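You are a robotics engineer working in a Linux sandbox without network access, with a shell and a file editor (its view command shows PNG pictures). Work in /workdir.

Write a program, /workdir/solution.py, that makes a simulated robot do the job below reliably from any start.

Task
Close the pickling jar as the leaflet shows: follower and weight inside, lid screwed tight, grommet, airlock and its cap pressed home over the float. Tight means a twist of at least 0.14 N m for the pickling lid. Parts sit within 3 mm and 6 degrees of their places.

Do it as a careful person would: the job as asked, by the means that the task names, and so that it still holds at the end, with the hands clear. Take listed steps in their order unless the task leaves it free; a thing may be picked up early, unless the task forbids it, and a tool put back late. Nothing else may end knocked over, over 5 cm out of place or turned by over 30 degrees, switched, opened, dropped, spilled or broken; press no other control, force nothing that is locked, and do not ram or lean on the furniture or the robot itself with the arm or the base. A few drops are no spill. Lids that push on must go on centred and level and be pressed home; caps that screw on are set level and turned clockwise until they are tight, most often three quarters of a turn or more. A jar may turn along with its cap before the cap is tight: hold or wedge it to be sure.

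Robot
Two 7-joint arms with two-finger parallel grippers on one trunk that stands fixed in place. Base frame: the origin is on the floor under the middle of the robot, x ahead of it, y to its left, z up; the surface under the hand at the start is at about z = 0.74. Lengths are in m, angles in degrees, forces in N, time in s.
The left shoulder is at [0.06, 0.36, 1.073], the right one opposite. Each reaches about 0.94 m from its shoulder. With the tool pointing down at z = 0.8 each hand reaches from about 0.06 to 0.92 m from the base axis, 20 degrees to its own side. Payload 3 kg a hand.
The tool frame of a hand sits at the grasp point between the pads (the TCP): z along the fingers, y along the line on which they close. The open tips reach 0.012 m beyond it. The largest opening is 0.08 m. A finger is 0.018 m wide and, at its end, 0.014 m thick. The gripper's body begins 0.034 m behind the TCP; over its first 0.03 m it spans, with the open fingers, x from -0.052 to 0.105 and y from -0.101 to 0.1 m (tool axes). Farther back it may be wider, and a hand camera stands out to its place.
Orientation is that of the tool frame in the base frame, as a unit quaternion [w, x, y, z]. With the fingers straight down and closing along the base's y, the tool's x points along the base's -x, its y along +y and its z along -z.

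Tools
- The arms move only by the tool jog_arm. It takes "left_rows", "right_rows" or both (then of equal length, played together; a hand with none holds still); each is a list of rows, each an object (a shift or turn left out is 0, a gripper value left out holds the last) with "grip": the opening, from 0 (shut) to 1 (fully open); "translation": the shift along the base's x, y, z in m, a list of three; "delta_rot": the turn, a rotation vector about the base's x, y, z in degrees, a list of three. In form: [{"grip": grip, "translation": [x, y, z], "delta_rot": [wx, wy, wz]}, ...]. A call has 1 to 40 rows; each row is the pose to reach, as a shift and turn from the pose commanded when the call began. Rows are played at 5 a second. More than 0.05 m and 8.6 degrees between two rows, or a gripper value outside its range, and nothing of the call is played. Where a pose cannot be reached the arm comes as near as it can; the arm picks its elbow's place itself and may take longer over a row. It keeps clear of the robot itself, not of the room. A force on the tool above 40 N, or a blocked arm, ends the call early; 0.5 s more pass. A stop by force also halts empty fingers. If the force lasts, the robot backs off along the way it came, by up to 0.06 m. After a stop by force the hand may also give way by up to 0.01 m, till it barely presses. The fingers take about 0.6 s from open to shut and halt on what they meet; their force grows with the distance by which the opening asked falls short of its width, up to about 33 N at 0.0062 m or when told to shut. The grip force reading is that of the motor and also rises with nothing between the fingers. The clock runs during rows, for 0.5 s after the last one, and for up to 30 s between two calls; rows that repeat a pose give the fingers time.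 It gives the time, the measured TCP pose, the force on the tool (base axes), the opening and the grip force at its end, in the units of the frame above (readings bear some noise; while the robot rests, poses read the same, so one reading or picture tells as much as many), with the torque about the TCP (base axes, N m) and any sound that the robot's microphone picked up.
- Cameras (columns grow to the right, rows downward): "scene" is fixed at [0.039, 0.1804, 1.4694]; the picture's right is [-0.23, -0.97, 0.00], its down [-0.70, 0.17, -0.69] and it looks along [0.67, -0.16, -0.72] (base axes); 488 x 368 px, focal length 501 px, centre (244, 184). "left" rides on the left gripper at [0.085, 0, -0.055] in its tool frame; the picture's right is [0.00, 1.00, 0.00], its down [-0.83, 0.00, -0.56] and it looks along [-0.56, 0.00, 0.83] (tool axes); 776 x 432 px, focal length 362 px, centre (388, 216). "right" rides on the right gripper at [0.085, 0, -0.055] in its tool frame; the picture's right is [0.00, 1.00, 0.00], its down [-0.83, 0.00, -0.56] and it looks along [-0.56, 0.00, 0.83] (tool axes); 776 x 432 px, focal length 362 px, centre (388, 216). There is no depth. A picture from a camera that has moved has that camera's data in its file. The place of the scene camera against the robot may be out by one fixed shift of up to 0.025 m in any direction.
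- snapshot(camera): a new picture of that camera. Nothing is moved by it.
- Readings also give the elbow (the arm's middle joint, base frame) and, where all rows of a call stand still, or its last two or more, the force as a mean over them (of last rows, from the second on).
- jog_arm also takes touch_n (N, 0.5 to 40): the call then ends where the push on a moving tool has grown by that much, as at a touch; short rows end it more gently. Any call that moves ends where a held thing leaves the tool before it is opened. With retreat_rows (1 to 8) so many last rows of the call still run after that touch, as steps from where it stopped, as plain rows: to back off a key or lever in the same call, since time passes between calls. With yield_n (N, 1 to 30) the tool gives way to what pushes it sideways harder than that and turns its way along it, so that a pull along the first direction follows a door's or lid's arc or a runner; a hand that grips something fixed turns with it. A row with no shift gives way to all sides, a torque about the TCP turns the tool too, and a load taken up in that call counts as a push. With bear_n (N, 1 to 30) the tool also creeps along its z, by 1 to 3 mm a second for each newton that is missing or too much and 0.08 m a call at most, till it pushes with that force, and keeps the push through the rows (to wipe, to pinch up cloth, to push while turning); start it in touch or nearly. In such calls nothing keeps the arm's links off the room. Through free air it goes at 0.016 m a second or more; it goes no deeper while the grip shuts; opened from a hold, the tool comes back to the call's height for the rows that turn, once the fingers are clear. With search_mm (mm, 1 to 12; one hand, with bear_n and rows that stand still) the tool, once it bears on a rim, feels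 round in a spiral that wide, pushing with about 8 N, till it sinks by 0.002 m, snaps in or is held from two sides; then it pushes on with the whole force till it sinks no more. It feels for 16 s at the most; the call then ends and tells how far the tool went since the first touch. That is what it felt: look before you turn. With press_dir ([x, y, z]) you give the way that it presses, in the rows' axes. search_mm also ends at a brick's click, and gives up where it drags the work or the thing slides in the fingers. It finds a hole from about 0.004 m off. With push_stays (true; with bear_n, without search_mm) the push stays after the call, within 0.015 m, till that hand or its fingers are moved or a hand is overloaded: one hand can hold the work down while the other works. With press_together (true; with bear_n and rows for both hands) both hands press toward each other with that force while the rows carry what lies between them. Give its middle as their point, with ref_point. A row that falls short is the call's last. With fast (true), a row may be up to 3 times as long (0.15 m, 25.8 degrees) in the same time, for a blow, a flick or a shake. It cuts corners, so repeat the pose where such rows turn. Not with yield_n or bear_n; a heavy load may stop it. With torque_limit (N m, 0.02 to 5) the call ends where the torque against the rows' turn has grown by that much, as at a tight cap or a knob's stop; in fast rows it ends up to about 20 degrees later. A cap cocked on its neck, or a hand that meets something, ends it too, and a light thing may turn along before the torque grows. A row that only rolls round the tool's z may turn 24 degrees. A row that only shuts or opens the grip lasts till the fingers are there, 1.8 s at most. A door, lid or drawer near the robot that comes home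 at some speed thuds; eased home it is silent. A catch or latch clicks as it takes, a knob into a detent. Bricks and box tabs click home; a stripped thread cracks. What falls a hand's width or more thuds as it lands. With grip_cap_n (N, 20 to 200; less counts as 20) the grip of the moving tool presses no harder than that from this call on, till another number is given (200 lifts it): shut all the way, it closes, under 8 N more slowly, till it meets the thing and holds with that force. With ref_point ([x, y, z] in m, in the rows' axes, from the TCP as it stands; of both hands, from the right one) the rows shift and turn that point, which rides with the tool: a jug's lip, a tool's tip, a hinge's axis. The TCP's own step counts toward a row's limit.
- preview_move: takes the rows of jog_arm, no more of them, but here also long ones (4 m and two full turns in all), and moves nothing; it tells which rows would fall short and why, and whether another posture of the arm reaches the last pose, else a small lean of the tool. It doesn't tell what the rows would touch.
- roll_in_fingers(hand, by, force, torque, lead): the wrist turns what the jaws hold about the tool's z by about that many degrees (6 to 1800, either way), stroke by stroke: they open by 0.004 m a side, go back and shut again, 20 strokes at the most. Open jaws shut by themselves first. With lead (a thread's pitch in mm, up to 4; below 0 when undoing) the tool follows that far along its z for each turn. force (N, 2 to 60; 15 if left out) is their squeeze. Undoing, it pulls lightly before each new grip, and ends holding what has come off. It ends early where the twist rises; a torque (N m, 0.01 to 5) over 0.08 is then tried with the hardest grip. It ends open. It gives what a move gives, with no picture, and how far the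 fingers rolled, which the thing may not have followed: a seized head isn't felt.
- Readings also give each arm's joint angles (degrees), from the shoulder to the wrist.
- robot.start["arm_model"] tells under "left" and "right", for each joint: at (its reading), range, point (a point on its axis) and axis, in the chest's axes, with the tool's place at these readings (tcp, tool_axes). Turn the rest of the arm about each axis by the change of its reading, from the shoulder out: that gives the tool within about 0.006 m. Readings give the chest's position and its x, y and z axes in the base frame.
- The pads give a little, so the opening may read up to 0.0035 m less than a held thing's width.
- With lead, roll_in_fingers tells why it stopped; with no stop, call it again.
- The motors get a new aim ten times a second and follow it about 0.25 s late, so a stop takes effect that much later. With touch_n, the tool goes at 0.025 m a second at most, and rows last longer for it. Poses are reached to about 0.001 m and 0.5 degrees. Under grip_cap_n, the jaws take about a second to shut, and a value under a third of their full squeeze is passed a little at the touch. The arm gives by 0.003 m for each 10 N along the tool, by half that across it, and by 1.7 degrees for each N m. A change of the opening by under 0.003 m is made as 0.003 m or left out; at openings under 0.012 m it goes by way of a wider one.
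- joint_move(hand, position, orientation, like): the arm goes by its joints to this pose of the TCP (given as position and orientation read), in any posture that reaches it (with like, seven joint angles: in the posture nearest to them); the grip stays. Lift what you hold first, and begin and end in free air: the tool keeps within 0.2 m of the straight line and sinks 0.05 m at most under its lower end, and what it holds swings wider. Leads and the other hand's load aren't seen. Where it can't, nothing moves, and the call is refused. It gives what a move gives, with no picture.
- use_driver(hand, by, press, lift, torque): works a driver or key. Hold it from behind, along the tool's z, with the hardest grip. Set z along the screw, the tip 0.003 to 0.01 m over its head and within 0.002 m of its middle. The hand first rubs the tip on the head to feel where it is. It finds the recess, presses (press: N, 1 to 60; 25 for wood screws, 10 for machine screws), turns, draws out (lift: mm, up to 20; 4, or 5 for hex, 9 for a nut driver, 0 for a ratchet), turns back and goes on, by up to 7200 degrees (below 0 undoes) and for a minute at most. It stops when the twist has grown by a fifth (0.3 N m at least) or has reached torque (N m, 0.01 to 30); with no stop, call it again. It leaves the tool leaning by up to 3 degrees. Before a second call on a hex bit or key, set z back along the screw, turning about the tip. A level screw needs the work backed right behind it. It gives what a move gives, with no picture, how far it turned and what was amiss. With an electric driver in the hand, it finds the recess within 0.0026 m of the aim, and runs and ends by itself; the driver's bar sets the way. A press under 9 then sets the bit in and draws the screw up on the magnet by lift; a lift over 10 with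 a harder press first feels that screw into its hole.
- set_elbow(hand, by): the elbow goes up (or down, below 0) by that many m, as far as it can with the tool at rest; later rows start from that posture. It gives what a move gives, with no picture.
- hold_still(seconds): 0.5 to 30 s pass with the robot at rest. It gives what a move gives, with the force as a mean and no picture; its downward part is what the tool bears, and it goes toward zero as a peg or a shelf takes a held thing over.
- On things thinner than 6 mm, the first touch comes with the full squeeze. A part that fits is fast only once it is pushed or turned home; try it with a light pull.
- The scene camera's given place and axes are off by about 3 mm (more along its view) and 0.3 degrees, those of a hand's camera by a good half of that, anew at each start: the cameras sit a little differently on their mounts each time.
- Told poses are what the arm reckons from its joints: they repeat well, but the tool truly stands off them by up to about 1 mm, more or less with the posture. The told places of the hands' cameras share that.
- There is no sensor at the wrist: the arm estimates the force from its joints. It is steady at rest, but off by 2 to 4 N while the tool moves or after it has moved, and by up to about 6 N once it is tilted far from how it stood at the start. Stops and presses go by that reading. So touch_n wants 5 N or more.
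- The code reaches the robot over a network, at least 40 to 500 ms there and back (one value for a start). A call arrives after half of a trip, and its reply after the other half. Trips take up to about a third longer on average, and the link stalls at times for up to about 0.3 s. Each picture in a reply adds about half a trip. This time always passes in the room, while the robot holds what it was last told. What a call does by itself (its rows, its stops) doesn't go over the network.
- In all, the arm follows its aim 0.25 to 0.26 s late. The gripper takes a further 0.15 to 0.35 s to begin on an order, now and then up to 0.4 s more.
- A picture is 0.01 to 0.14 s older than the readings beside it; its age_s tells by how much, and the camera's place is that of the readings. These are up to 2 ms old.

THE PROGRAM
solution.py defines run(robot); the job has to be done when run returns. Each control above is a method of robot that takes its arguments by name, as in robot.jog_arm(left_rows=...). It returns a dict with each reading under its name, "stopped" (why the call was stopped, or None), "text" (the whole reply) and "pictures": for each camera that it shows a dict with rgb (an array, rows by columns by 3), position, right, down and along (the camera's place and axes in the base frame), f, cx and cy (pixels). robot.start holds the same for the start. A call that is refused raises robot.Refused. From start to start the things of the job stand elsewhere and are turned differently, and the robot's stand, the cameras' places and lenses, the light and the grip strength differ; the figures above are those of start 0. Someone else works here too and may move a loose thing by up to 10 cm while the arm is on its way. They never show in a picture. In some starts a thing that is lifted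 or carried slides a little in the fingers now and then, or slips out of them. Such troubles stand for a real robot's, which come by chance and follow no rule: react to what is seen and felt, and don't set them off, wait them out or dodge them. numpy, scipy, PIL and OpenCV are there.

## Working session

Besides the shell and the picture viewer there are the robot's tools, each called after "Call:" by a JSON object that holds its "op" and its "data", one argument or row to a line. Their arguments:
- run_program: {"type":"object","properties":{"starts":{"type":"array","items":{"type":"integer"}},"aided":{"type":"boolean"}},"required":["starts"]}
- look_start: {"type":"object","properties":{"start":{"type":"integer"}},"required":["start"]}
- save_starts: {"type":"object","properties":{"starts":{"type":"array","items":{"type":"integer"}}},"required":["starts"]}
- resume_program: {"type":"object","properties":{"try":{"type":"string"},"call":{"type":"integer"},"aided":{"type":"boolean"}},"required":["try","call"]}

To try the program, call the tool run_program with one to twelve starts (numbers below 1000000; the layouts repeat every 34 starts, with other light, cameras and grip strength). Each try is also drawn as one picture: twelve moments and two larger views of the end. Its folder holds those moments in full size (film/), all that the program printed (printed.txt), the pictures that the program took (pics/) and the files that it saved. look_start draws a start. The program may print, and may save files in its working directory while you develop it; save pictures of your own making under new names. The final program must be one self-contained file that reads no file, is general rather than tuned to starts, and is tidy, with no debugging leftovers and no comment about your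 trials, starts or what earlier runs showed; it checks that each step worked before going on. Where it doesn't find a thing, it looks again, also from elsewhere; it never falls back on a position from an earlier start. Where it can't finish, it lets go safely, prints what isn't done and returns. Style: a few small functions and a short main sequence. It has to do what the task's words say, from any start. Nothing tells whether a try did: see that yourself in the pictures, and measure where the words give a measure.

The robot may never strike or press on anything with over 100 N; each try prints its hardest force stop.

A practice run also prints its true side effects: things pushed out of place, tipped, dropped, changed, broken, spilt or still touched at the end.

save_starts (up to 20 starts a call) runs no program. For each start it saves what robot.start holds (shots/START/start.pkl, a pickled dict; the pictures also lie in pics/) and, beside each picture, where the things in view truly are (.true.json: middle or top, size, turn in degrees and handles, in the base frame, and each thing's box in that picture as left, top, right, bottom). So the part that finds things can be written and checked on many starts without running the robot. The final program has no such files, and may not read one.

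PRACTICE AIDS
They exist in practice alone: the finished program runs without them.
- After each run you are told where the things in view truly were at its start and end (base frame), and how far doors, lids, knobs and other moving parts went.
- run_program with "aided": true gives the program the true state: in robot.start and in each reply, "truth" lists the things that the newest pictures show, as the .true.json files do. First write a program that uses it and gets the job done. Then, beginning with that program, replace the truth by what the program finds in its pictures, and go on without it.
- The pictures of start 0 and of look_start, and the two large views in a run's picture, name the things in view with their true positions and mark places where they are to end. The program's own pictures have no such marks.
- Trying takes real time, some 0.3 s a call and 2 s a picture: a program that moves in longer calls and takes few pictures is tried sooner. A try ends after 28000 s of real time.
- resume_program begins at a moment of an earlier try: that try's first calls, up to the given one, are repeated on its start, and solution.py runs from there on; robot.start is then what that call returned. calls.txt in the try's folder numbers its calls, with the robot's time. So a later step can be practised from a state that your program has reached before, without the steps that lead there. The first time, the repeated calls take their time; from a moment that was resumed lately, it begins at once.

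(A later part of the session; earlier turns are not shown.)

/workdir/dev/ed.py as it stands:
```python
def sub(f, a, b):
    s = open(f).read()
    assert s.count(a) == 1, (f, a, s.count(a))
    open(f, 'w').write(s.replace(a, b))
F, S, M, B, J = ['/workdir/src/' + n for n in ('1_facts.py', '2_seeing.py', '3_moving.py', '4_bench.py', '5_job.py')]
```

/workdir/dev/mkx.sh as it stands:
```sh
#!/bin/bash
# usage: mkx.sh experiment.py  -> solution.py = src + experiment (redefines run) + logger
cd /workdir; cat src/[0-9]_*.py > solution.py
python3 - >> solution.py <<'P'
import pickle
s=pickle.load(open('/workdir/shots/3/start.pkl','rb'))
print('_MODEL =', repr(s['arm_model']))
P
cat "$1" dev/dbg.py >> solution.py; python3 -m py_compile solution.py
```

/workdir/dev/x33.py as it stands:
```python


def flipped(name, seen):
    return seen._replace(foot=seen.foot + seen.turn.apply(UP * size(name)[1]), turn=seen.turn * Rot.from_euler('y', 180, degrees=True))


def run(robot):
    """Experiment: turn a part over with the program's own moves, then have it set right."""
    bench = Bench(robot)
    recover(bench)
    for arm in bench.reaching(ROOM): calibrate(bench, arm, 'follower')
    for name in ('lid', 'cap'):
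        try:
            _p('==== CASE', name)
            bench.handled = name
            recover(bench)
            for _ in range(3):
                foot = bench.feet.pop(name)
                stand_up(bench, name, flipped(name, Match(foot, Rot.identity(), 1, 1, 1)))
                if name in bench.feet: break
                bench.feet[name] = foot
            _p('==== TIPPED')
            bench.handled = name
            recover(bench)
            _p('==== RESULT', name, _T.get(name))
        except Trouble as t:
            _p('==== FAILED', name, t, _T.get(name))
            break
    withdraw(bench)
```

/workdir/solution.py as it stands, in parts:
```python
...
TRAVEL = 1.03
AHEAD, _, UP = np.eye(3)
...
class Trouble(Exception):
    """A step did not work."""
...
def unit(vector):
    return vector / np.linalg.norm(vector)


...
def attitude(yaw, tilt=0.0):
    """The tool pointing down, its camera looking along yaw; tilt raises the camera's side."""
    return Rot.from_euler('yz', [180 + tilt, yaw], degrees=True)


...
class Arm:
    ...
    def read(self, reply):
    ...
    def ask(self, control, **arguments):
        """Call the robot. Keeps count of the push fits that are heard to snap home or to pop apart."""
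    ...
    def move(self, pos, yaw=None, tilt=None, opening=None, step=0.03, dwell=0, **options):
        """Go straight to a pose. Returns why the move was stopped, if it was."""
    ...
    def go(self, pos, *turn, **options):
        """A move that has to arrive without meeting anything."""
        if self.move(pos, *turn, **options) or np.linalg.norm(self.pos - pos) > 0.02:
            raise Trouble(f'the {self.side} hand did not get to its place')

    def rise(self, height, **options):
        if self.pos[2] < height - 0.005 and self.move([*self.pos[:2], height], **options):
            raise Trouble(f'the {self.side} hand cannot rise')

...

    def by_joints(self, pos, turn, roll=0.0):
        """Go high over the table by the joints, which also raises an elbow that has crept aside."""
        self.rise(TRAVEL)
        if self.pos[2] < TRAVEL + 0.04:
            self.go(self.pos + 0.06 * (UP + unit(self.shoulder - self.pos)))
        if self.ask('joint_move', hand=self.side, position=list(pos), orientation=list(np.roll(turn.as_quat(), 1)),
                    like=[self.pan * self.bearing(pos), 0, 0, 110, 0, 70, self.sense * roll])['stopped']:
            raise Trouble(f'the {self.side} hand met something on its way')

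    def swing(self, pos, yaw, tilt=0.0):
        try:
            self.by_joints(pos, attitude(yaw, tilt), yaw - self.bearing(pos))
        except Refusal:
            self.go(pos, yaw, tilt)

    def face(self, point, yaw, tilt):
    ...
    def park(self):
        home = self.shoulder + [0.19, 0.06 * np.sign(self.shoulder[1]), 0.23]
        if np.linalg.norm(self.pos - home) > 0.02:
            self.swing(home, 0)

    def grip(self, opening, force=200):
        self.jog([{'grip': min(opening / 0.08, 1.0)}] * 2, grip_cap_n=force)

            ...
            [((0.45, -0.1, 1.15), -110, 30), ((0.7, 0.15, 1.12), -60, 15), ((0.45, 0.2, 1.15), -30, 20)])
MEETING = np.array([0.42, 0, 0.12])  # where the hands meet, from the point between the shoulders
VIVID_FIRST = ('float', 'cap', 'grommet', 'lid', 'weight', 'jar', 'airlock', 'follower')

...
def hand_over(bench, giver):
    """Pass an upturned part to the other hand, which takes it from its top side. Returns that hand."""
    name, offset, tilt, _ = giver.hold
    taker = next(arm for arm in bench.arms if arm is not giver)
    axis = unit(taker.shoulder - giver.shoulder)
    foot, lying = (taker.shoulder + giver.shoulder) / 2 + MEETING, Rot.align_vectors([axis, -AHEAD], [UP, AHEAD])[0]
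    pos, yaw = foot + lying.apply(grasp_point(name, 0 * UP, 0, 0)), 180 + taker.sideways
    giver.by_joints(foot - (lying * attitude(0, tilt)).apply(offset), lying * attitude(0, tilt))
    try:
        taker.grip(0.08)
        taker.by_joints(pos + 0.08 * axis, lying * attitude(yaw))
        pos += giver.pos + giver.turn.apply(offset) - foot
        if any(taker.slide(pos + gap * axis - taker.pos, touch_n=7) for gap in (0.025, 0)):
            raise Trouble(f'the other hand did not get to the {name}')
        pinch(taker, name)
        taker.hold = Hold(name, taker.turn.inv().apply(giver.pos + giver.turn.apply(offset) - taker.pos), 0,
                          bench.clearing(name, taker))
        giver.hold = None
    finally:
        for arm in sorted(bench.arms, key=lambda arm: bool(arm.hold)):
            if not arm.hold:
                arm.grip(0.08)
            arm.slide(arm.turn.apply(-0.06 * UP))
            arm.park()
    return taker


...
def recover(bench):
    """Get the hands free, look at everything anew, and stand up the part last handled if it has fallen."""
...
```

```bash
cd /workdir; for r in 19 5 23; do echo "=== $r"; awk '/>> hand_over/{f=1;print} />> put_back|>> withdraw/{f=0} f&&/^#|^!!/' runs/050_start$r/log.txt | sed -E 's/ Tz [-0-9.]+//; s/ g [0-9.]+//' | cut -c1-300; done
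```

```text
=== 19
>> hand_over
#102 247.8 r [0.7143, -0.1135, 1.0307] yaw -51.1 tilt 12.3,-0.1 F [-1.0, -1.1, 0.5] w 0.0605 E [0.29, -0.29, 1.3] J [16, 32, 2, 78, 11, 75, 66] 
#103 249.2 r [0.6585, -0.1343, 1.0935] yaw -51.1 tilt 12.3,0.2 F [-0.7, -0.1, 1.5] w 0.0605 E [0.23, -0.31, 1.35] J [16, 18, 2, 91, 11, 76, 66] 
#104 252.6 r [0.4812, 0.007, 1.193] yaw -174.0 tilt -0.0,89.8 F [-4.3, -3.2, 1.0] w 0.0605 E [0.18, -0.47, 1.36] J [108, -30, -76, 130, 77, 56, -34] SWING
#105 253.5 l [0.2499, 0.4196, 1.3028] yaw -0.2 tilt -0.2,0.1 F [0.2, -1.0, 2.7] w 0.08 E [-0.16, 0.3, 1.31] J [-17, -59, 0, 130, 0, 108, -17] {'grip_cap_n': 200}
#106 258.0 l [0.4802, 0.0961, 1.1932] yaw -90.1 tilt -89.7,0.2 F [3.3, 6.6, 0.9] w 0.08 E [0.17, 0.62, 1.24] J [-83, 65, 113, 145, 50, 27, -110] SWING
#107 260.8 l [0.479, 0.0401, 1.1927] yaw -90.2 tilt -89.8,0.1 F [1.1, 4.7, 0.4] w 0.08 E [0.22, 0.6, 1.24] J [-72, 65, 112, 142, 55, 19, -115] {'touch_n': 7}
#108 263.3 l [0.4799, 0.0156, 1.1925] yaw -90.1 tilt -89.7,0.1 F [2.9, 6.2, 0.9] w 0.08 E [0.24, 0.58, 1.23] J [-66, 65, 111, 140, 57, 16, -116] {'touch_n': 7}
#109 265.4 l [0.4799, 0.0157, 1.1927] yaw -90.1 tilt -89.7,0.1 F [2.6, 6.1, 1.1] w 0.0618 E [0.24, 0.58, 1.23] J [-66, 65, 111, 140, 57, 16, -116] {'grip_cap_n': 200}
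#110 267.0 r [0.4816, 0.0066, 1.1931] yaw -174.0 tilt -0.0,89.9 F [-4.2, -3.0, 1.5] w 0.08 E [0.18, -0.47, 1.36] J [108, -30, -76, 129, 77, 56, -34] {'grip_cap_n': 200}
#111 269.6 r [0.4937, -0.0517, 1.1927] yaw -174.0 tilt -0.0,89.9 F [-5.6, -2.7, 1.1] w 0.08 E [0.16, -0.5, 1.35] J [99, -32, -75, 131, 70, 61, -31] 
#112 273.7 r [0.2493, -0.4197, 1.3035] yaw -0.1 tilt -0.1,0.2 F [-0.8, 0.4, 1.3] w 0.08 E [-0.16, -0.3, 1.31] J [-17, -58, 0, 130, 0, 109, -17] SWING
#113 276.3 l [0.48, 0.0763, 1.1924] yaw -90.1 tilt -89.8,0.1 F [1.8, 4.2, 1.1] w 0.0618 E [0.19, 0.61, 1.23] J [-79, 65, 112, 144, 51, 24, -111] 
#114 280.3 l [0.2501, 0.4196, 1.3036] yaw 0.2 tilt -0.1,0.3 F [-0.8, -1.0, 0.3] w 0.0618 E [-0.11, 0.57, 1.26] J [-134, 69, 160, 127, -22, 119, 28] 
>> hand_over
#182 468.3 l [0.3451, 0.0832, 1.0299] yaw -179.0 tilt 0.0,-0.2 F [0.2, -0.4, 0.7] w 0.0619 E [0.07, 0.44, 1.39] J [72, -26, -27, 149, -14, 56, -124] 
#183 469.5 l [0.3023, 0.125, 1.0957] yaw -179.0 tilt -0.0,0.5 F [-1.3, 1.0, 1.0] w 0.0619 E [0.03, 0.52, 1.36] J [69, -43, -21, 151, -15, 70, -121] 
#184 474.0 l [0.4795, -0.0074, 1.1928] yaw 63.4 tilt 0.2,-89.8 F [1.7, 6.3, 1.8] w 0.0619 E [0.18, 0.5, 1.34] J [106, -38, -68, 135, 86, 37, -40] SWING
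#185 475.0 r [0.2498, -0.42, 1.3031] yaw -0.0 tilt 0.0,0.1 F [-0.5, 0.0, 0.7] w 0.08 E [-0.16, -0.29, 1.31] J [-18, -58, 0, 130, 0, 109, -18] {'grip_cap_n': 200}
#186 480.1 r [0.4824, -0.0941, 1.1937] yaw 90.1 tilt -89.2,0.2 F [-2.8, -2.9, 1.6] w 0.08 E [0.17, -0.62, 1.24] J [-83, 63, 113, 144, 50, 28, -109] SWING the right forearm leant on something, up to 16 N stopped (right hand): the arm was blocked (forearm on something outside); the commanded pose is n
#187 481.1 r [0.4825, -0.0941, 1.1937] yaw 90.2 tilt -89.3,0.2 F [-2.9, -3.0, 1.7] w 0.08 E [0.17, -0.62, 1.24] J [-83, 63, 113, 144, 50, 28, -109] {'grip_cap_n': 200} the right forearm leant on something, up to 7 N
#188 482.9 r [0.4804, -0.0958, 1.193] yaw 90.5 tilt -89.1,0.3 F [-4.3, -3.5, 1.3] w 0.08 E [0.16, -0.61, 1.26] J [-86, 59, 114, 144, 56, 32, -112]  the right forearm leant on something, up to 48 N hardest press of base, trunk or arm so far: 43 N stopped in row 3 (right hand): the arm was blocked; th
#189 487.4 r [0.2494, -0.4198, 1.3031] yaw 0.2 tilt -0.0,0.3 F [-0.6, -0.6, 2.0] w 0.08 E [-0.16, -0.3, 1.31] J [-17, -58, 0, 130, 0, 109, -17] SWING hardest press of base, trunk or arm so far: 43 N
#190 490.0 l [0.4798, 0.0528, 1.193] yaw 45.0 tilt 0.1,-89.9 F [1.6, 5.7, 2.0] w 0.0619 E [0.15, 0.54, 1.33] J [94, -42, -64, 140, 77, 40, -35]  hardest press of base, trunk or arm so far: 43 N
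#191 494.1 l [0.2502, 0.4204, 1.3023] yaw -0.1 tilt 0.1,-0.2 F [-0.8, -0.5, 0.0] w 0.0619 E [-0.16, 0.29, 1.31] J [-17, -58, 0, 130, 0, 109, -17] SWING hardest press of base, trunk or arm so far: 43 N
!! TROUBLE hand_over the right hand met something on its way
=== 5
>> hand_over
#101 238.8 l [0.3777, 0.0487, 1.0301] yaw 126.3 tilt -0.2,0.1 F [0.6, 0.2, 0.8] w 0.0608 E [0.06, 0.36, 1.4] J [47, -15, -2, 141, -1, 54, -189] 
#102 240.2 l [0.335, 0.0912, 1.0957] yaw 126.3 tilt -0.2,0.2 F [0.0, 0.0, -0.6] w 0.0608 E [0.0, 0.43, 1.39] J [47, -30, -2, 144, -1, 66, -188] 
#103 246.4 l [0.481, -0.0079, 1.1931] yaw -116.6 tilt -0.2,-89.8 F [2.5, -0.3, 1.9] w 0.0608 E [0.18, 0.5, 1.34] J [106, -38, -69, 134, 86, 37, -41] SWING
#104 247.4 r [0.2501, -0.42, 1.3026] yaw 0.2 tilt -0.1,-0.1 F [1.8, 0.3, 0.2] w 0.08 E [-0.16, -0.3, 1.31] J [-17, -59, 0, 130, 0, 108, -17] {'grip_cap_n': 200}
#105 252.7 r [0.4797, -0.0957, 1.1928] yaw 90.0 tilt -90.0,0.0 F [1.4, 0.9, -2.5] w 0.08 E [0.17, -0.62, 1.24] J [-83, 64, 113, 145, 50, 27, -110] SWING
#106 255.5 r [0.4807, -0.0411, 1.1931] yaw 90.0 tilt -90.0,0.0 F [2.1, 2.3, -4.0] w 0.08 E [0.22, -0.6, 1.24] J [-72, 65, 112, 142, 54, 19, -114] {'touch_n': 7}
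#107 258.1 r [0.4802, -0.0154, 1.1928] yaw 90.0 tilt -90.0,0.0 F [2.6, 0.8, -3.3] w 0.08 E [0.24, -0.58, 1.23] J [-66, 65, 111, 140, 56, 15, -115] {'touch_n': 7}
#108 260.1 r [0.4803, -0.0155, 1.1929] yaw 90.0 tilt -90.0,0.0 F [2.7, 0.9, -3.3] w 0.0618 E [0.24, -0.58, 1.23] J [-66, 65, 111, 140, 56, 15, -115] {'grip_cap_n': 200}
#109 261.8 l [0.481, -0.0077, 1.193] yaw -116.6 tilt -0.2,-89.8 F [2.7, -1.2, 1.3] w 0.0798 E [0.18, 0.5, 1.34] J [106, -38, -69, 134, 86, 37, -41] {'grip_cap_n': 200}
#110 264.4 l [0.481, 0.0523, 1.1931] yaw -116.6 tilt -0.2,-89.8 F [2.4, -0.1, 1.8] w 0.0798 E [0.15, 0.54, 1.33] J [95, -43, -65, 140, 77, 40, -36] 
#111 268.3 l [0.2499, 0.4198, 1.3032] yaw -0.1 tilt -0.0,-0.2 F [0.9, -0.4, 2.0] w 0.0798 E [-0.16, 0.3, 1.31] J [-17, -58, 0, 130, 0, 109, -17] SWING
#112 270.9 r [0.4802, -0.0756, 1.1932] yaw 90.0 tilt -90.0,0.0 F [1.5, 2.4, -2.5] w 0.0618 E [0.18, -0.61, 1.24] J [-79, 64, 112, 144, 52, 24, -111] 
#113 275.6 r [0.2505, -0.42, 1.3027] yaw -0.1 tilt -0.1,-0.1 F [0.8, -2.3, -0.1] w 0.0618 E [-0.11, -0.57, 1.26] J [-134, 69, 160, 128, -22, 119, 28] 
>> hand_over
#181 473.0 r [0.7194, -0.0346, 1.0296] yaw -72.8 tilt -0.1,-0.1 F [1.7, -1.5, 0.6] w 0.0606 E [0.29, -0.24, 1.27] J [29, 37, -4, 71, 2, 72, 98] 
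#182 474.2 r [0.6661, -0.0615, 1.0923] yaw -72.8 tilt -0.1,-0.1 F [3.1, -1.5, -1.3] w 0.0606 E [0.23, -0.27, 1.33] J [30, 22, -4, 85, 2, 73, 98] 
#183 478.2 r [0.4796, 0.0079, 1.1927] yaw 26.5 tilt -0.1,89.8 F [2.4, 1.7, -2.3] w 0.0606 E [0.19, -0.51, 1.34] J [107, -40, -68, 135, 85, 35, -40] SWING
#184 479.2 l [0.2503, 0.4197, 1.3027] yaw -0.0 tilt -0.1,0.0 F [-0.4, -1.1, -0.1] w 0.0798 E [-0.16, 0.3, 1.31] J [-17, -58, 0, 130, 0, 109, -17] {'grip_cap_n': 200}
#185 483.6 l [0.4808, 0.0958, 1.1926] yaw -90.1 tilt -89.7,0.3 F [2.8, 0.6, 1.1] w 0.0798 E [0.17, 0.62, 1.24] J [-83, 65, 112, 145, 50, 27, -110] SWING
#186 486.3 l [0.4797, 0.0406, 1.1929] yaw -90.2 tilt -89.8,0.2 F [2.9, -0.8, -0.4] w 0.0798 E [0.22, 0.6, 1.23] J [-72, 65, 112, 142, 54, 19, -114] {'touch_n': 7}
#187 488.9 l [0.4795, 0.016, 1.1922] yaw -90.2 tilt -89.8,0.2 F [2.1, 1.1, 0.9] w 0.0798 E [0.24, 0.58, 1.23] J [-67, 66, 111, 140, 56, 15, -116] {'touch_n': 7}
#188 490.7 l [0.48, 0.0165, 1.1925] yaw -90.1 tilt -89.8,0.2 F [2.3, 1.1, 2.2] w 0.061 E [0.24, 0.58, 1.23] J [-67, 66, 111, 140, 56, 15, -116] {'grip_cap_n': 200}
#189 492.3 r [0.4796, 0.0076, 1.1929] yaw 26.5 tilt -0.1,89.8 F [2.5, 0.6, -2.3] w 0.0795 E [0.19, -0.51, 1.34] J [107, -40, -68, 135, 85, 35, -40] {'grip_cap_n': 200}
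#190 494.9 r [0.4794, -0.0523, 1.1928] yaw 26.5 tilt -0.1,89.8 F [2.5, 1.8, -2.3] w 0.0795 E [0.15, -0.55, 1.32] J [95, -44, -65, 140, 76, 38, -35] 
#191 498.8 r [0.2502, -0.42, 1.3024] yaw -0.0 tilt -0.0,-0.2 F [3.0, -0.1, -2.0] w 0.0795 E [-0.16, -0.29, 1.31] J [-17, -58, 0, 130, 0, 109, -17] SWING
#192 501.4 l [0.4791, 0.0761, 1.1921] yaw -90.2 tilt -89.8,0.2 F [1.2, 0.7, 1.3] w 0.061 E [0.19, 0.61, 1.24] J [-79, 65, 112, 144, 52, 24, -112] 
#193 505.4 l [0.2499, 0.4201, 1.3036] yaw 0.5 tilt -0.2,0.3 F [2.0, -1.0, 0.6] w 0.061 E [-0.11, 0.57, 1.26] J [-134, 69, 160, 127, -22, 119, 28] 
>> hand_over
#302 817.0 l [0.2985, -0.122, 1.0299] yaw 107.2 tilt 0.0,-0.2 F [-0.9, 0.2, 0.2] w 0.0398 E [0.1, 0.28, 1.39] J [60, 1, 4, 124, 0, 55, -189] 
#303 818.2 l [0.2721, -0.0687, 1.0943] yaw 107.2 tilt 0.1,-0.1 F [-1.0, 1.0, -0.4] w 0.0398 E [0.06, 0.35, 1.4] J [59, -13, 4, 130, 1, 63, -190] 
#304 824.7 l [0.4798, 0.0018, 1.1932] yaw -135.1 tilt -0.2,-89.8 F [1.2, -1.4, 1.6] w 0.0398 E [0.17, 0.5, 1.34] J [103, -38, -67, 136, 85, 39, -40] SWING
#305 825.7 r [0.2502, -0.42, 1.3034] yaw 0.3 tilt -0.0,0.1 F [0.9, -2.4, -0.7] w 0.0795 E [-0.16, -0.29, 1.31] J [-17, -58, 0, 130, 0, 109, -17] {'grip_cap_n': 200}
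#306 830.1 r [0.4804, -0.0943, 1.1931] yaw 89.9 tilt -89.7,-0.2 F [2.6, 2.2, -3.0] w 0.0795 E [0.17, -0.62, 1.24] J [-83, 64, 113, 145, 51, 27, -110] SWING
#307 832.9 r [0.4795, -0.0407, 1.1933] yaw 90.0 tilt -90.0,0.0 F [3.3, 0.9, -2.5] w 0.0795 E [0.22, -0.6, 1.23] J [-72, 65, 112, 142, 54, 18, -114] {'touch_n': 7}
#308 835.5 r [0.4803, -0.0151, 1.1928] yaw 90.1 tilt -89.9,0.1 F [2.9, 1.1, -3.6] w 0.0795 E [0.24, -0.58, 1.23] J [-66, 65, 111, 140, 56, 15, -116] {'touch_n': 7}
#309 838.6 r [0.4802, -0.0154, 1.1929] yaw 90.0 tilt -90.0,0.0 F [2.8, 0.7, -2.9] w 0.0394 E [0.24, -0.58, 1.23] J [-66, 65, 111, 140, 57, 15, -116] {'grip_cap_n': 20}
#310 840.4 l [0.4799, 0.002, 1.1931] yaw -153.5 tilt -0.1,-89.8 F [1.4, -1.5, 1.5] w 0.0798 E [0.17, 0.5, 1.34] J [103, -38, -67, 136, 85, 39, -40] {'grip_cap_n': 200}
#311 842.9 l [0.4796, 0.0623, 1.1928] yaw -153.5 tilt -0.1,-89.8 F [3.5, 0.7, 1.4] w 0.0798 E [0.14, 0.54, 1.33] J [92, -42, -64, 140, 76, 42, -35] 
#312 846.8 l [0.2501, 0.4197, 1.3028] yaw -0.0 tilt 0.1,0.0 F [0.9, 0.3, -1.4] w 0.0798 E [-0.16, 0.29, 1.31] J [-17, -58, 0, 130, 0, 109, -17] SWING
#313 849.3 r [0.4805, -0.0752, 1.1926] yaw 90.0 tilt -90.0,0.0 F [2.5, 1.8, -3.1] w 0.0394 E [0.18, -0.61, 1.24] J [-79, 64, 112, 144, 53, 24, -112] 
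#314 854.9 r [0.2497, -0.4201, 1.3033] yaw 0.1 tilt -0.1,-0.0 F [1.3, 0.1, -0.4] w 0.0394 E [-0.16, -0.29, 1.31] J [-17, -58, 0, 130, 0, 109, -17] SWING
>> hand_over
#381 1032.6 l [0.3603, -0.0658, 1.0295] yaw 152.2 tilt 0.2,-0.1 F [0.3, -0.3, -0.9] w 0.0403 E [0.1, 0.3, 1.39] J [57, -2, -2, 127, 0, 54, -153] 
#382 1033.8 l [0.3254, -0.017, 1.0941] yaw 152.2 tilt 0.2,-0.1 F [1.0, 0.7, -1.2] w 0.0403 E [0.06, 0.37, 1.4] J [60, -16, -5, 133, -2, 63, -152] 
#383 1039.2 l [0.4807, 0.0017, 1.1925] yaw 90.0 tilt 0.2,-89.8 F [2.4, -0.2, 2.1] w 0.0403 E [0.17, 0.51, 1.34] J [104, -38, -67, 136, 85, 38, -40] SWING
#384 1040.6 r [0.2503, -0.42, 1.303] yaw -0.1 tilt 0.2,0.1 F [3.6, 0.2, -0.4] w 0.08 E [-0.16, -0.3, 1.31] J [-17, -58, 0, 130, 0, 109, -17] {'grip_cap_n': 200}
#385 1045.8 r [0.4802, -0.0948, 1.1931] yaw 89.9 tilt -89.9,-0.0 F [2.7, 0.3, -2.6] w 0.08 E [0.17, -0.62, 1.24] J [-84, 64, 113, 145, 51, 27, -110] SWING
#386 1048.5 r [0.4799, -0.04, 1.1924] yaw 89.9 tilt -89.9,-0.0 F [0.7, 0.3, -2.9] w 0.08 E [0.22, -0.6, 1.24] J [-72, 65, 112, 142, 55, 19, -114] {'touch_n': 7}
#387 1051.1 r [0.4802, -0.0146, 1.1925] yaw 90.0 tilt -90.0,0.0 F [1.3, -0.3, -1.7] w 0.08 E [0.24, -0.58, 1.23] J [-66, 65, 111, 140, 56, 15, -115] {'touch_n': 7}
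#388 1055.0 r [0.4804, -0.0144, 1.1928] yaw 90.1 tilt -89.9,0.0 F [1.6, -0.8, -1.8] w 0.0402 E [0.24, -0.58, 1.23] J [-66, 65, 111, 140, 56, 15, -115] {'grip_cap_n': 20}
#389 1056.7 l [0.4805, 0.0018, 1.1925] yaw 90.0 tilt 0.2,-89.8 F [2.2, 0.6, 0.5] w 0.08 E [0.17, 0.51, 1.34] J [104, -38, -67, 136, 85, 38, -40] {'grip_cap_n': 200}
#390 1059.3 l [0.4803, 0.0618, 1.1926] yaw 90.0 tilt 0.2,-89.8 F [3.0, 0.6, 0.7] w 0.08 E [0.14, 0.54, 1.33] J [92, -43, -64, 140, 76, 41, -35] 
#391 1063.1 l [0.2495, 0.4196, 1.3031] yaw 0.1 tilt 0.1,-0.1 F [-0.4, 0.4, -0.4] w 0.08 E [-0.16, 0.29, 1.31] J [-17, -58, 0, 130, 0, 109, -17] SWING
#392 1065.7 r [0.4806, -0.0749, 1.1922] yaw 89.9 tilt -89.9,-0.0 F [2.0, 0.8, -3.0] w 0.0402 E [0.19, -0.61, 1.24] J [-79, 64, 112, 144, 52, 24, -111] 
#393 1069.8 r [0.2495, -0.4206, 1.3029] yaw -0.3 tilt -0.1,-0.1 F [2.0, -1.1, -0.5] w 0.0402 E [-0.11, -0.57, 1.26] J [-135, 69, 160, 128, -22, 119, 28] 
=== 23
>> hand_over
#85 220.2 l [0.6806, -0.0321, 1.0299] yaw -158.7 tilt -0.0,-0.4 F [-1.6, -1.1, -0.9] w 0.06 E [0.28, 0.22, 1.28] J [32, 37, 1, 71, -1, 72, -126] 
#86 221.5 l [0.6297, -0.0012, 1.0934] yaw -158.7 tilt 0.1,0.2 F [-1.6, -0.7, -0.4] w 0.06 E [0.22, 0.26, 1.33] J [31, 22, 1, 85, 0, 72, -126] 
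!! TROUBLE hand_over it found no way there; nothing moved
```

```bash
cd /workdir; PYTHONPATH=dev python3 - <<'E'
from ed import *
sub(M,'''    def by_joints(self, pos, turn, roll=0.0):
        """Go high over the table by the joints, which also raises an elbow that has crept aside."""
        self.rise(TRAVEL)
        if self.pos[2] < TRAVEL + 0.04:
            self.go(self.pos + 0.06 * (UP + unit(self.shoulder - self.pos)))
        if self.ask('joint_move', hand=self.side, position=list(pos), orientation=list(np.roll(turn.as_quat(), 1)),
                    like=[self.pan * self.bearing(pos), 0, 0, 110, 0, 70, self.sense * roll])['stopped']:
            raise Trouble(f'the {self.side} hand met something on its way')

    def swing(self, pos, yaw, tilt=0.0):
        try:
            self.by_joints(pos, attitude(yaw, tilt), yaw - self.bearing(pos))
        except Refusal:
            self.go(pos, yaw, tilt)
''','''    def by_joints(self, pos, turn, posture):
        orientation = list(np.roll(turn.as_quat(), 1))
        if self.ask('joint_move', hand=self.side, position=list(pos), orientation=orientation, like=posture)['stopped']:
            raise Trouble(f'the {self.side} hand met something on its way')

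    def swing(self, pos, yaw, tilt=0.0):
        """Go high over the table by the joints, which also raises an elbow that has crept aside."""
        self.rise(TRAVEL)
        if self.pos[2] < TRAVEL + 0.04:
            self.go(self.pos + 0.06 * (UP + unit(self.shoulder - self.pos)))
        bearing = self.bearing(pos)
        posture = [self.pan * bearing, 0, 0, 110, 0, 70, self.sense * (yaw - bearing)]
        try:
            self.by_joints(pos, attitude(yaw, tilt), posture)
        except Refusal:
            if self.move(pos, yaw, tilt):
                raise Trouble(f'the {self.side} hand met something on its way') from None
''')
sub(J,'''    giver.by_joints(foot - (lying * attitude(0, tilt)).apply(offset), lying * attitude(0, tilt))
    try:
        taker.grip(0.08)
        taker.by_joints(pos + 0.08 * axis, lying * attitude(yaw))
''','''    giver.park()
    taker.grip(0.08)
    try:
        giver.by_joints(foot - (lying * attitude(0, tilt)).apply(offset), lying * attitude(0, tilt), [*INWARD, -40])
        taker.by_joints(pos + 0.08 * axis, lying * attitude(yaw), [*INWARD, -130])
''')
sub(B,'''MEETING = np.array([0.42, 0, 0.12])  # where the hands meet, from the point between the shoulders
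''','''MEETING = np.array([0.48, 0.1, 0.12])  # where the hands meet, from the point between the shoulders
INWARD = (100, -30, -65, 125, 85, 40)  # the first six joints of an arm that points at the other, its elbow raised
''')
E
dev/mkx.sh dev/x33.py; python3 - <<'E'
import re
s=open('/workdir/solution.py').read()
s=s.replace("""            bench.handled = name
            recover(bench)
            for _ in range(3):""","""            for _ in range(3):""")
open('/workdir/solution.py','w').write(s)
s=open('/workdir/dev/x33.py').read()
s=s.replace("""            bench.handled = name
            recover(bench)
            for _ in range(3):""","""            for _ in range(3):""")
open('/workdir/dev/x33.py','w').write(s)
E
grep -c . solution.py
```

```text
1020
```

Call:
{"op": "run_program", "data": {
  "starts": [7,23,19,25,6,21],
  "aided": true
}}

```text
start 7: the program ran to its end; ended at 174 s after 76 calls; force stops 0; side effects: none; picture: runs/051_start7/film.png
truly, at the start (base frame, m): pickling jar middle [0.52, 0.155, 0.81], turned -144.0 degrees; pickle follower middle [0.454, -0.11, 0.755], turned -134.0 degrees; pickling weight middle [0.706, -0.021, 0.749], turned -45.0 degrees; airlock float middle [0.574, -0.064, 0.755], turned 65.0 degrees; pickling lid middle [0.712, 0.088, 0.751], turned 30.0 degrees; rubber grommet middle [0.389, 0.076, 0.749], turned 146.0 degrees; airlock middle [0.509, 0.024, 0.777], turned -170.0 degrees; airlock cap middle [0.307, 0.115, 0.746], turned -8.0 degrees; pickling jar leaflet middle [0.492, -0.271, 0.873], turned 179.0 degrees
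truly, at the end (base frame, m): pickling jar middle [0.52, 0.155, 0.81], turned -144.0 degrees; pickle follower middle [0.454, -0.11, 0.755], turned -134.0 degrees; pickling weight middle [0.706, -0.021, 0.749], turned -45.0 degrees; airlock float middle [0.574, -0.064, 0.755], turned 65.0 degrees; pickling lid middle [0.75, 0.114, 0.751], turned -142.0 degrees; rubber grommet middle [0.389, 0.076, 0.749], turned 146.0 degrees; airlock middle [0.509, 0.024, 0.777], turned -170.0 degrees; airlock cap middle [0.307, 0.115, 0.746], turned -8.0 degrees

start 23: the program ran to its end; ended at 104 s after 53 calls; force stops 0; side effects: pj lid on the floor; picture: runs/051_start23/film.png
truly, at the start (base frame, m): pickling jar middle [0.715, 0.138, 0.81], turned -36.0 degrees; pickle follower middle [0.579, 0.105, 0.755], turned 2.0 degrees; pickling weight middle [0.448, 0.129, 0.749], turned 89.0 degrees; airlock float middle [0.404, 0.048, 0.755], turned -81.0 degrees; pickling lid middle [0.68, -0.032, 0.751], turned 100.0 degrees; rubber grommet middle [0.465, -0.12, 0.749], turned -107.0 degrees; airlock middle [0.448, -0.026, 0.777], turned -148.0 degrees; airlock cap middle [0.339, -0.056, 0.746], turned 35.0 degrees; pickling jar leaflet middle [0.619, -0.271, 0.873], turned -177.0 degrees; drying block middle [0.448, -0.026, 0.75], turned -148.0 degrees
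truly, at the end (base frame, m): pickling jar middle [0.715, 0.138, 0.81], turned -36.0 degrees; pickle follower middle [0.579, 0.105, 0.755], turned 2.0 degrees; pickling weight middle [0.447, 0.129, 0.749], turned 90.0 degrees; airlock float middle [0.404, 0.048, 0.755], turned -81.0 degrees; rubber grommet middle [0.465, -0.12, 0.749], turned -107.0 degrees; airlock middle [0.448, -0.026, 0.777], turned -148.0 degrees; airlock cap middle [0.339, -0.056, 0.746], turned 35.0 degrees

start 19: the program ran to its end; ended at 149 s after 75 calls; force stops 0; side effects: none; picture: runs/051_start19/film.png
truly, at the start (base frame, m): pickling jar middle [0.576, -0.096, 0.81], turned -54.0 degrees; pickle follower middle [0.717, -0.014, 0.755], turned -133.0 degrees; pickling weight middle [0.63, 0.057, 0.749], turned 40.0 degrees; airlock float middle [0.528, 0.104, 0.755], turned -13.0 degrees; pickling lid middle [0.714, -0.112, 0.751], turned -124.0 degrees; rubber grommet middle [0.557, 0.019, 0.749], turned 116.0 degrees; airlock middle [0.457, 0.012, 0.777], turned -150.0 degrees; airlock cap middle [0.403, -0.093, 0.746], turned 166.0 degrees; drying block middle [0.457, 0.012, 0.75], turned -150.0 degrees; pickling jar leaflet middle [0.563, -0.332, 0.873], turned -165.0 degrees
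truly, at the end (base frame, m): pickling jar middle [0.576, -0.096, 0.81], turned -54.0 degrees; pickle follower middle [0.717, -0.014, 0.755], turned -133.0 degrees; pickling weight middle [0.63, 0.057, 0.749], turned 40.0 degrees; airlock float middle [0.528, 0.104, 0.755], turned -13.0 degrees; pickling lid middle [0.346, -0.185, 0.751], turned -43.0 degrees; rubber grommet middle [0.557, 0.019, 0.749], turned 116.0 degrees; airlock middle [0.457, 0.012, 0.777], turned -150.0 degrees; airlock cap middle [0.403, -0.093, 0.746], turned 166.0 degrees

start 25: the program ran to its end; ended at 203 s after 77 calls; force stops 0; side effects: none; picture: runs/051_start25/film.png
truly, at the start (base frame, m): pickling jar middle [0.495, 0.165, 0.81], turned 79.0 degrees; pickle follower middle [0.788, -0.051, 0.755], turned 116.0 degrees; pickling weight middle [0.681, -0.051, 0.749], turned -176.0 degrees; airlock float middle [0.576, 0.109, 0.755], turned -15.0 degrees; pickling lid middle [0.786, 0.122, 0.751], turned 121.0 degrees; rubber grommet middle [0.449, 0.024, 0.749], turned 89.0 degrees; airlock middle [0.475, -0.047, 0.777], turned -177.0 degrees; airlock cap middle [0.57, -0.006, 0.746], turned 116.0 degrees; pickling jar leaflet middle [0.613, -0.235, 0.873], turned 178.0 degrees; drying block middle [0.475, -0.047, 0.75], turned -177.0 degrees
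truly, at the end (base frame, m): pickling jar middle [0.495, 0.165, 0.81], turned 79.0 degrees; pickle follower middle [0.788, -0.051, 0.755], turned 116.0 degrees; pickling weight middle [0.681, -0.051, 0.749], turned -176.0 degrees; airlock float middle [0.576, 0.109, 0.755], turned -15.0 degrees; pickling lid middle [0.721, 0.101, 0.751], turned -44.0 degrees; rubber grommet middle [0.449, 0.024, 0.749], turned 89.0 degrees; airlock middle [0.475, -0.047, 0.777], turned -177.0 degrees; airlock cap middle [0.57, -0.006, 0.746], turned 116.0 degrees

start 6: the program ran to its end; ended at 135 s after 61 calls; force stops 0; side effects: none; picture: runs/051_start6/film.png
truly, at the start (base frame, m): pickling jar middle [0.319, -0.02, 0.81], turned -7.0 degrees; pickle follower middle [0.636, -0.039, 0.755], turned -78.0 degrees; pickling weight middle [0.783, -0.185, 0.749], turned 40.0 degrees; airlock float middle [0.682, -0.233, 0.755], turned 106.0 degrees; pickling lid middle [0.53, -0.166, 0.751], turned 66.0 degrees; rubber grommet middle [0.528, -0.086, 0.749], turned -116.0 degrees; airlock middle [0.445, -0.054, 0.777], turned -174.0 degrees; airlock cap middle [0.56, 0.01, 0.746], turned -48.0 degrees; pickling jar leaflet middle [0.519, -0.413, 0.873], turned 173.0 degrees; drying block middle [0.445, -0.054, 0.75], turned -174.0 degrees
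truly, at the end (base frame, m): pickling jar middle [0.319, -0.02, 0.81], turned -7.0 degrees; pickle follower middle [0.636, -0.039, 0.755], turned -78.0 degrees; pickling weight middle [0.783, -0.185, 0.749], turned 40.0 degrees; airlock float middle [0.682, -0.233, 0.755], turned 106.0 degrees; pickling lid middle [0.516, -0.13, 0.751], turned 100.0 degrees; rubber grommet middle [0.528, -0.086, 0.749], turned -116.0 degrees; airlock middle [0.445, -0.054, 0.777], turned -174.0 degrees; airlock cap middle [0.56, 0.01, 0.746], turned -48.0 degrees

start 21: the program ran to its end; ended at 129 s after 59 calls; force stops 0; side effects: none; picture: runs/051_start21/film.png
truly, at the start (base frame, m): pickling jar middle [0.704, 0.127, 0.81], turned -20.0 degrees; pickle follower middle [0.473, -0.124, 0.755], turned -174.0 degrees; pickling weight middle [0.495, 0.093, 0.749], turned 97.0 degrees; airlock float middle [0.408, 0.137, 0.755], turned -123.0 degrees; pickling lid middle [0.702, 0.012, 0.751], turned 27.0 degrees; rubber grommet middle [0.358, 0.051, 0.749], turned -70.0 degrees; airlock middle [0.465, -0.04, 0.777], turned 150.0 degrees; airlock cap middle [0.301, 0.16, 0.746], turned 4.0 degrees; pickling jar leaflet middle [0.492, -0.284, 0.873], turned 178.0 degrees
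truly, at the end (base frame, m): pickling jar middle [0.704, 0.127, 0.81], turned -20.0 degrees; pickle follower middle [0.473, -0.124, 0.755], turned -174.0 degrees; pickling weight middle [0.495, 0.093, 0.749], turned 97.0 degrees; airlock float middle [0.408, 0.137, 0.755], turned -123.0 degrees; pickling lid middle [0.645, -0.037, 0.751], turned -59.0 degrees; rubber grommet middle [0.358, 0.051, 0.749], turned -70.0 degrees; airlock middle [0.465, -0.04, 0.777], turned 150.0 degrees; airlock cap middle [0.301, 0.16, 0.746], turned 4.0 degrees
```

```bash
cd /workdir; for r in 7 23 19 25 6 21; do echo "=== $r"; awk '/>> hand_over/{f=1;print} />> put_back|>> withdraw/{f=0} f&&/^#|^!!/' runs/051_start$r/log.txt | sed -E 's/ Tz [-0-9.]+//; s/ g [0-9.]+//; s/ yaw [-0-9.]+ tilt [-0-9.,]+ F \[[^]]*\]//' | cut -c1-250; done
```

```text
=== 7
>> hand_over
#57 117.4 l [0.7118, 0.087, 1.03] w 0.0614 E [0.28, 0.27, 1.3] J [21, 30, 2, 81, -1, 68, -188] 
#58 119.3 l [0.6564, 0.1091, 1.0943] w 0.0614 E [0.22, 0.3, 1.35] J [20, 17, 3, 93, -1, 70, -188] 
#59 124.9 l [0.2508, 0.4202, 1.3027] w 0.0612 E [-0.16, 0.3, 1.31] J [-17, -58, 0, 130, 0, 108, -17] SWING
#60 125.9 r [0.2499, -0.4194, 1.3025] w 0.0801 E [-0.16, -0.29, 1.31] J [-17, -58, 0, 130, 0, 109, -17] {'grip_cap_n': 200}
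#61 129.9 l [0.54, 0.0919, 1.1932] w 0.0612 E [0.15, 0.51, 1.35] J [95, -34, -74, 131, 74, 54, -33] SWING
#62 133.4 r [0.42, -0.2737, 1.3622] w 0.0801 E [-0.05, -0.52, 1.34] J [42, -48, -36, 127, 37, 78, -69] SWING the right forearm leant on something, up to 42 N hardest press of base, trunk or arm so far: 42 N stopped (right hand): the arm was blocked; 
#63 134.4 r [0.4201, -0.2739, 1.3622] w 0.0801 E [-0.05, -0.52, 1.34] J [42, -48, -36, 127, 37, 78, -69] {'grip_cap_n': 200} hardest press of base, trunk or arm so far: 42 N
#64 137.0 r [0.4188, -0.3282, 1.3875] w 0.0801 E [-0.04, -0.53, 1.33] J [42, -47, -41, 120, 35, 86, -68]  hardest press of base, trunk or arm so far: 42 N
#65 139.5 r [0.2496, -0.4196, 1.3024] w 0.0801 E [-0.16, -0.3, 1.31] J [-17, -59, 0, 130, 0, 109, -17] SWING hardest press of base, trunk or arm so far: 42 N
#66 142.1 l [0.5394, 0.1508, 1.1927] w 0.0612 E [0.13, 0.53, 1.34] J [86, -36, -73, 133, 68, 59, -30]  hardest press of base, trunk or arm so far: 42 N
#67 145.8 l [0.2506, 0.4195, 1.3031] w 0.0612 E [-0.16, 0.3, 1.31] J [-17, -58, 0, 130, 0, 108, -17] SWING hardest press of base, trunk or arm so far: 42 N
!! TROUBLE hand_over the right hand met something on its way
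=== 23
>> hand_over
#40 79.9 l [0.6797, -0.0326, 1.0296] w 0.0597 E [0.26, 0.2, 1.28] J [43, 37, -15, 72, 10, 72, -130] 
#41 81.2 l [0.6283, -0.001, 1.0933] w 0.0597 E [0.21, 0.24, 1.33] J [45, 22, -16, 85, 6, 73, -129] 
#42 84.7 l [0.2498, 0.4201, 1.3026] w 0.0597 E [-0.16, 0.29, 1.31] J [-17, -58, 0, 130, 0, 109, -17] SWING
#43 85.7 r [0.25, -0.4199, 1.3029] w 0.0801 E [-0.16, -0.3, 1.31] J [-17, -58, 0, 130, 0, 109, -17] {'grip_cap_n': 200}
#44 88.6 l [0.4818, 0.2095, 1.2946] w 0.0 E [0.05, 0.5, 1.37] J [58, -32, -50, 122, 43, 82, -5] SWING heard: thud stopped (left hand): the held thing left the tool; the commanded pose is now the measured one
#45 90.4 l [0.4795, 0.2111, 1.2965] w 0.0795 E [0.05, 0.5, 1.37] J [58, -32, -50, 121, 43, 82, -6] {'grip_cap_n': 200} heard: thud, thud
#46 93.0 l [0.4909, 0.2652, 1.3204] w 0.0795 E [0.05, 0.5, 1.37] J [59, -31, -55, 114, 41, 90, -5] 
#47 95.9 l [0.2497, 0.42, 1.3036] w 0.0795 E [-0.16, 0.29, 1.31] J [-17, -58, 0, 130, 0, 109, -17] SWING
#48 96.9 r [0.2501, -0.4196, 1.3026] w 0.0801 E [-0.16, -0.3, 1.31] J [-17, -58, 0, 130, 0, 109, -17] {'grip_cap_n': 200}
#49 99.5 r [0.2498, -0.4194, 1.3627] w 0.0801 E [-0.13, -0.3, 1.33] J [-16, -53, 0, 117, 0, 115, -17] 
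#50 100.7 r [0.2499, -0.4197, 1.3029] w 0.0801 E [-0.16, -0.3, 1.31] J [-16, -58, 0, 130, -1, 109, -17] SWING
!! TROUBLE hand_over the lid slipped out of the fingers
=== 19
>> hand_over
#57 111.1 r [0.7133, -0.1146, 1.0299] w 0.0605 E [0.29, -0.29, 1.3] J [18, 32, -1, 79, 12, 74, 65] 
#58 112.2 r [0.6571, -0.1364, 1.0927] w 0.0605 E [0.23, -0.31, 1.35] J [18, 18, -1, 91, 12, 76, 65] 
#59 115.2 r [0.2495, -0.42, 1.3027] w 0.0605 E [-0.16, -0.3, 1.31] J [-17, -58, 0, 130, 0, 109, -17] SWING
#60 116.2 l [0.2496, 0.4199, 1.3028] w 0.08 E [-0.16, 0.3, 1.31] J [-17, -58, 0, 130, 0, 109, -17] {'grip_cap_n': 200}
#61 117.2 l [0.2496, 0.4199, 1.3028] w 0.08 E [-0.16, 0.3, 1.31] J [-17, -58, 0, 130, 0, 109, -17] {'grip_cap_n': 200}
#62 119.8 l [0.2496, 0.4196, 1.3632] w 0.08 E [-0.13, 0.3, 1.33] J [-16, -53, 0, 117, 0, 115, -17] 
#63 120.9 l [0.2497, 0.4198, 1.3023] w 0.08 E [-0.16, 0.3, 1.31] J [-16, -58, 0, 130, 0, 109, -17] SWING
#64 123.5 r [0.2494, -0.4202, 1.3628] w 0.0603 E [-0.13, -0.3, 1.33] J [-16, -53, 0, 117, 0, 115, -17] 
#65 124.7 r [0.2498, -0.42, 1.3028] w 0.0603 E [-0.16, -0.3, 1.31] J [-16, -59, -1, 130, 0, 109, -17] SWING
!! TROUBLE hand_over it found no way there; nothing moved
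=== 25
>> hand_over
#58 138.9 l [0.7842, 0.1191, 1.0299] w 0.0608 E [0.3, 0.3, 1.28] J [10, 35, 11, 77, -5, 56, -187] 
#59 141.2 l [0.727, 0.1372, 1.0938] w 0.0608 E [0.24, 0.31, 1.34] J [10, 21, 10, 91, -2, 57, -188] 
#60 146.4 l [0.2509, 0.4192, 1.3028] w 0.0608 E [-0.16, 0.29, 1.31] J [-17, -58, 0, 130, 0, 109, -17] SWING
#61 147.7 r [0.2502, -0.4201, 1.3027] w 0.0799 E [-0.16, -0.3, 1.31] J [-17, -58, 0, 130, 0, 109, -17] {'grip_cap_n': 200}
#62 153.1 l [0.5415, 0.0939, 1.1925] w 0.0608 E [0.18, 0.51, 1.33] J [105, -35, -85, 124, 62, 66, -27] SWING
#63 158.7 r [0.4266, -0.2625, 1.3557] w 0.0799 E [-0.04, -0.52, 1.34] J [44, -46, -38, 128, 40, 77, -71] SWING the right forearm leant on something, up to 92 N hardest press of base, trunk or arm so far: 65 N stopped (right hand): the arm was blocked
#64 160.0 r [0.4267, -0.2621, 1.3555] w 0.0799 E [-0.04, -0.52, 1.34] J [44, -46, -38, 128, 40, 77, -71] {'grip_cap_n': 200} hardest press of base, trunk or arm so far: 65 N
#65 162.9 r [0.4276, -0.318, 1.3787] w 0.0799 E [-0.03, -0.53, 1.34] J [44, -46, -42, 121, 37, 85, -70]  hardest press of base, trunk or arm so far: 65 N
#66 165.7 r [0.2502, -0.4199, 1.3033] w 0.0799 E [-0.16, -0.29, 1.31] J [-17, -58, 0, 130, 0, 109, -17] SWING hardest press of base, trunk or arm so far: 65 N
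#67 168.7 l [0.5524, 0.151, 1.1927] w 0.0605 E [0.17, 0.53, 1.33] J [100, -37, -87, 122, 58, 71, -25]  hardest press of base, trunk or arm so far: 65 N
#68 173.1 l [0.2501, 0.4199, 1.3034] w 0.0605 E [-0.16, 0.3, 1.31] J [-17, -58, 0, 130, 0, 109, -17] SWING hardest press of base, trunk or arm so far: 65 N
!! TROUBLE hand_over the right hand met something on its way
=== 6
>> hand_over
#57 124.9 l [0.5325, -0.1657, 1.0292] w 0.061 E [0.23, 0.2, 1.3] J [41, 31, 9, 81, -5, 68, -186] 
#58 126.5 l [0.4938, -0.1236, 1.0909] w 0.0 E [0.18, 0.24, 1.35] J [39, 18, 10, 92, -3, 71, -187]  heard: thud stopped in row 3 (left hand): the held thing left the tool; the commanded pose is now the measured one
!! TROUBLE hand_over the lid slipped out of the fingers
=== 21
>> hand_over
#40 76.6 l [0.7006, 0.0128, 1.0295] w 0.0607 E [0.27, 0.24, 1.29] J [30, 34, 2, 76, -14, 69, 89] 
#41 77.9 l [0.6475, 0.0407, 1.0938] w 0.0607 E [0.22, 0.27, 1.34] J [29, 20, 3, 89, -14, 70, 89] 
#42 81.2 l [0.2498, 0.4197, 1.3033] w 0.0607 E [-0.16, 0.29, 1.31] J [-17, -58, 0, 130, 0, 109, -17] SWING
#43 82.2 r [0.2499, -0.4199, 1.3033] w 0.08 E [-0.16, -0.29, 1.31] J [-17, -58, 0, 130, 0, 109, -17] {'grip_cap_n': 200}
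#44 86.2 l [0.5392, 0.0932, 1.1933] w 0.0607 E [0.13, 0.52, 1.35] J [89, -35, -65, 136, 88, 40, -40] SWING
#45 89.8 r [0.4251, -0.2678, 1.3586] w 0.08 E [-0.04, -0.52, 1.34] J [43, -46, -37, 127, 39, 78, -71] SWING the right forearm leant on something, up to 46 N stopped (right hand): the arm was blocked; the commanded pose is now the measured one
#46 90.8 r [0.4251, -0.2676, 1.3585] w 0.08 E [-0.04, -0.52, 1.34] J [43, -46, -37, 127, 39, 78, -71] {'grip_cap_n': 200}
#47 93.3 r [0.4248, -0.3229, 1.3828] w 0.08 E [-0.04, -0.53, 1.34] J [43, -46, -42, 120, 37, 86, -70] 
#48 95.8 r [0.2501, -0.42, 1.3031] w 0.08 E [-0.16, -0.3, 1.31] J [-17, -58, 0, 130, 0, 109, -17] SWING
#49 98.4 l [0.5259, 0.1512, 1.1936] w 0.0607 E [0.09, 0.55, 1.34] J [78, -40, -62, 141, 79, 43, -36] 
#50 102.1 l [0.2502, 0.4198, 1.3029] w 0.0607 E [-0.16, 0.3, 1.31] J [-17, -58, 0, 130, 0, 109, -17] SWING
!! TROUBLE hand_over the right hand met something on its way
```

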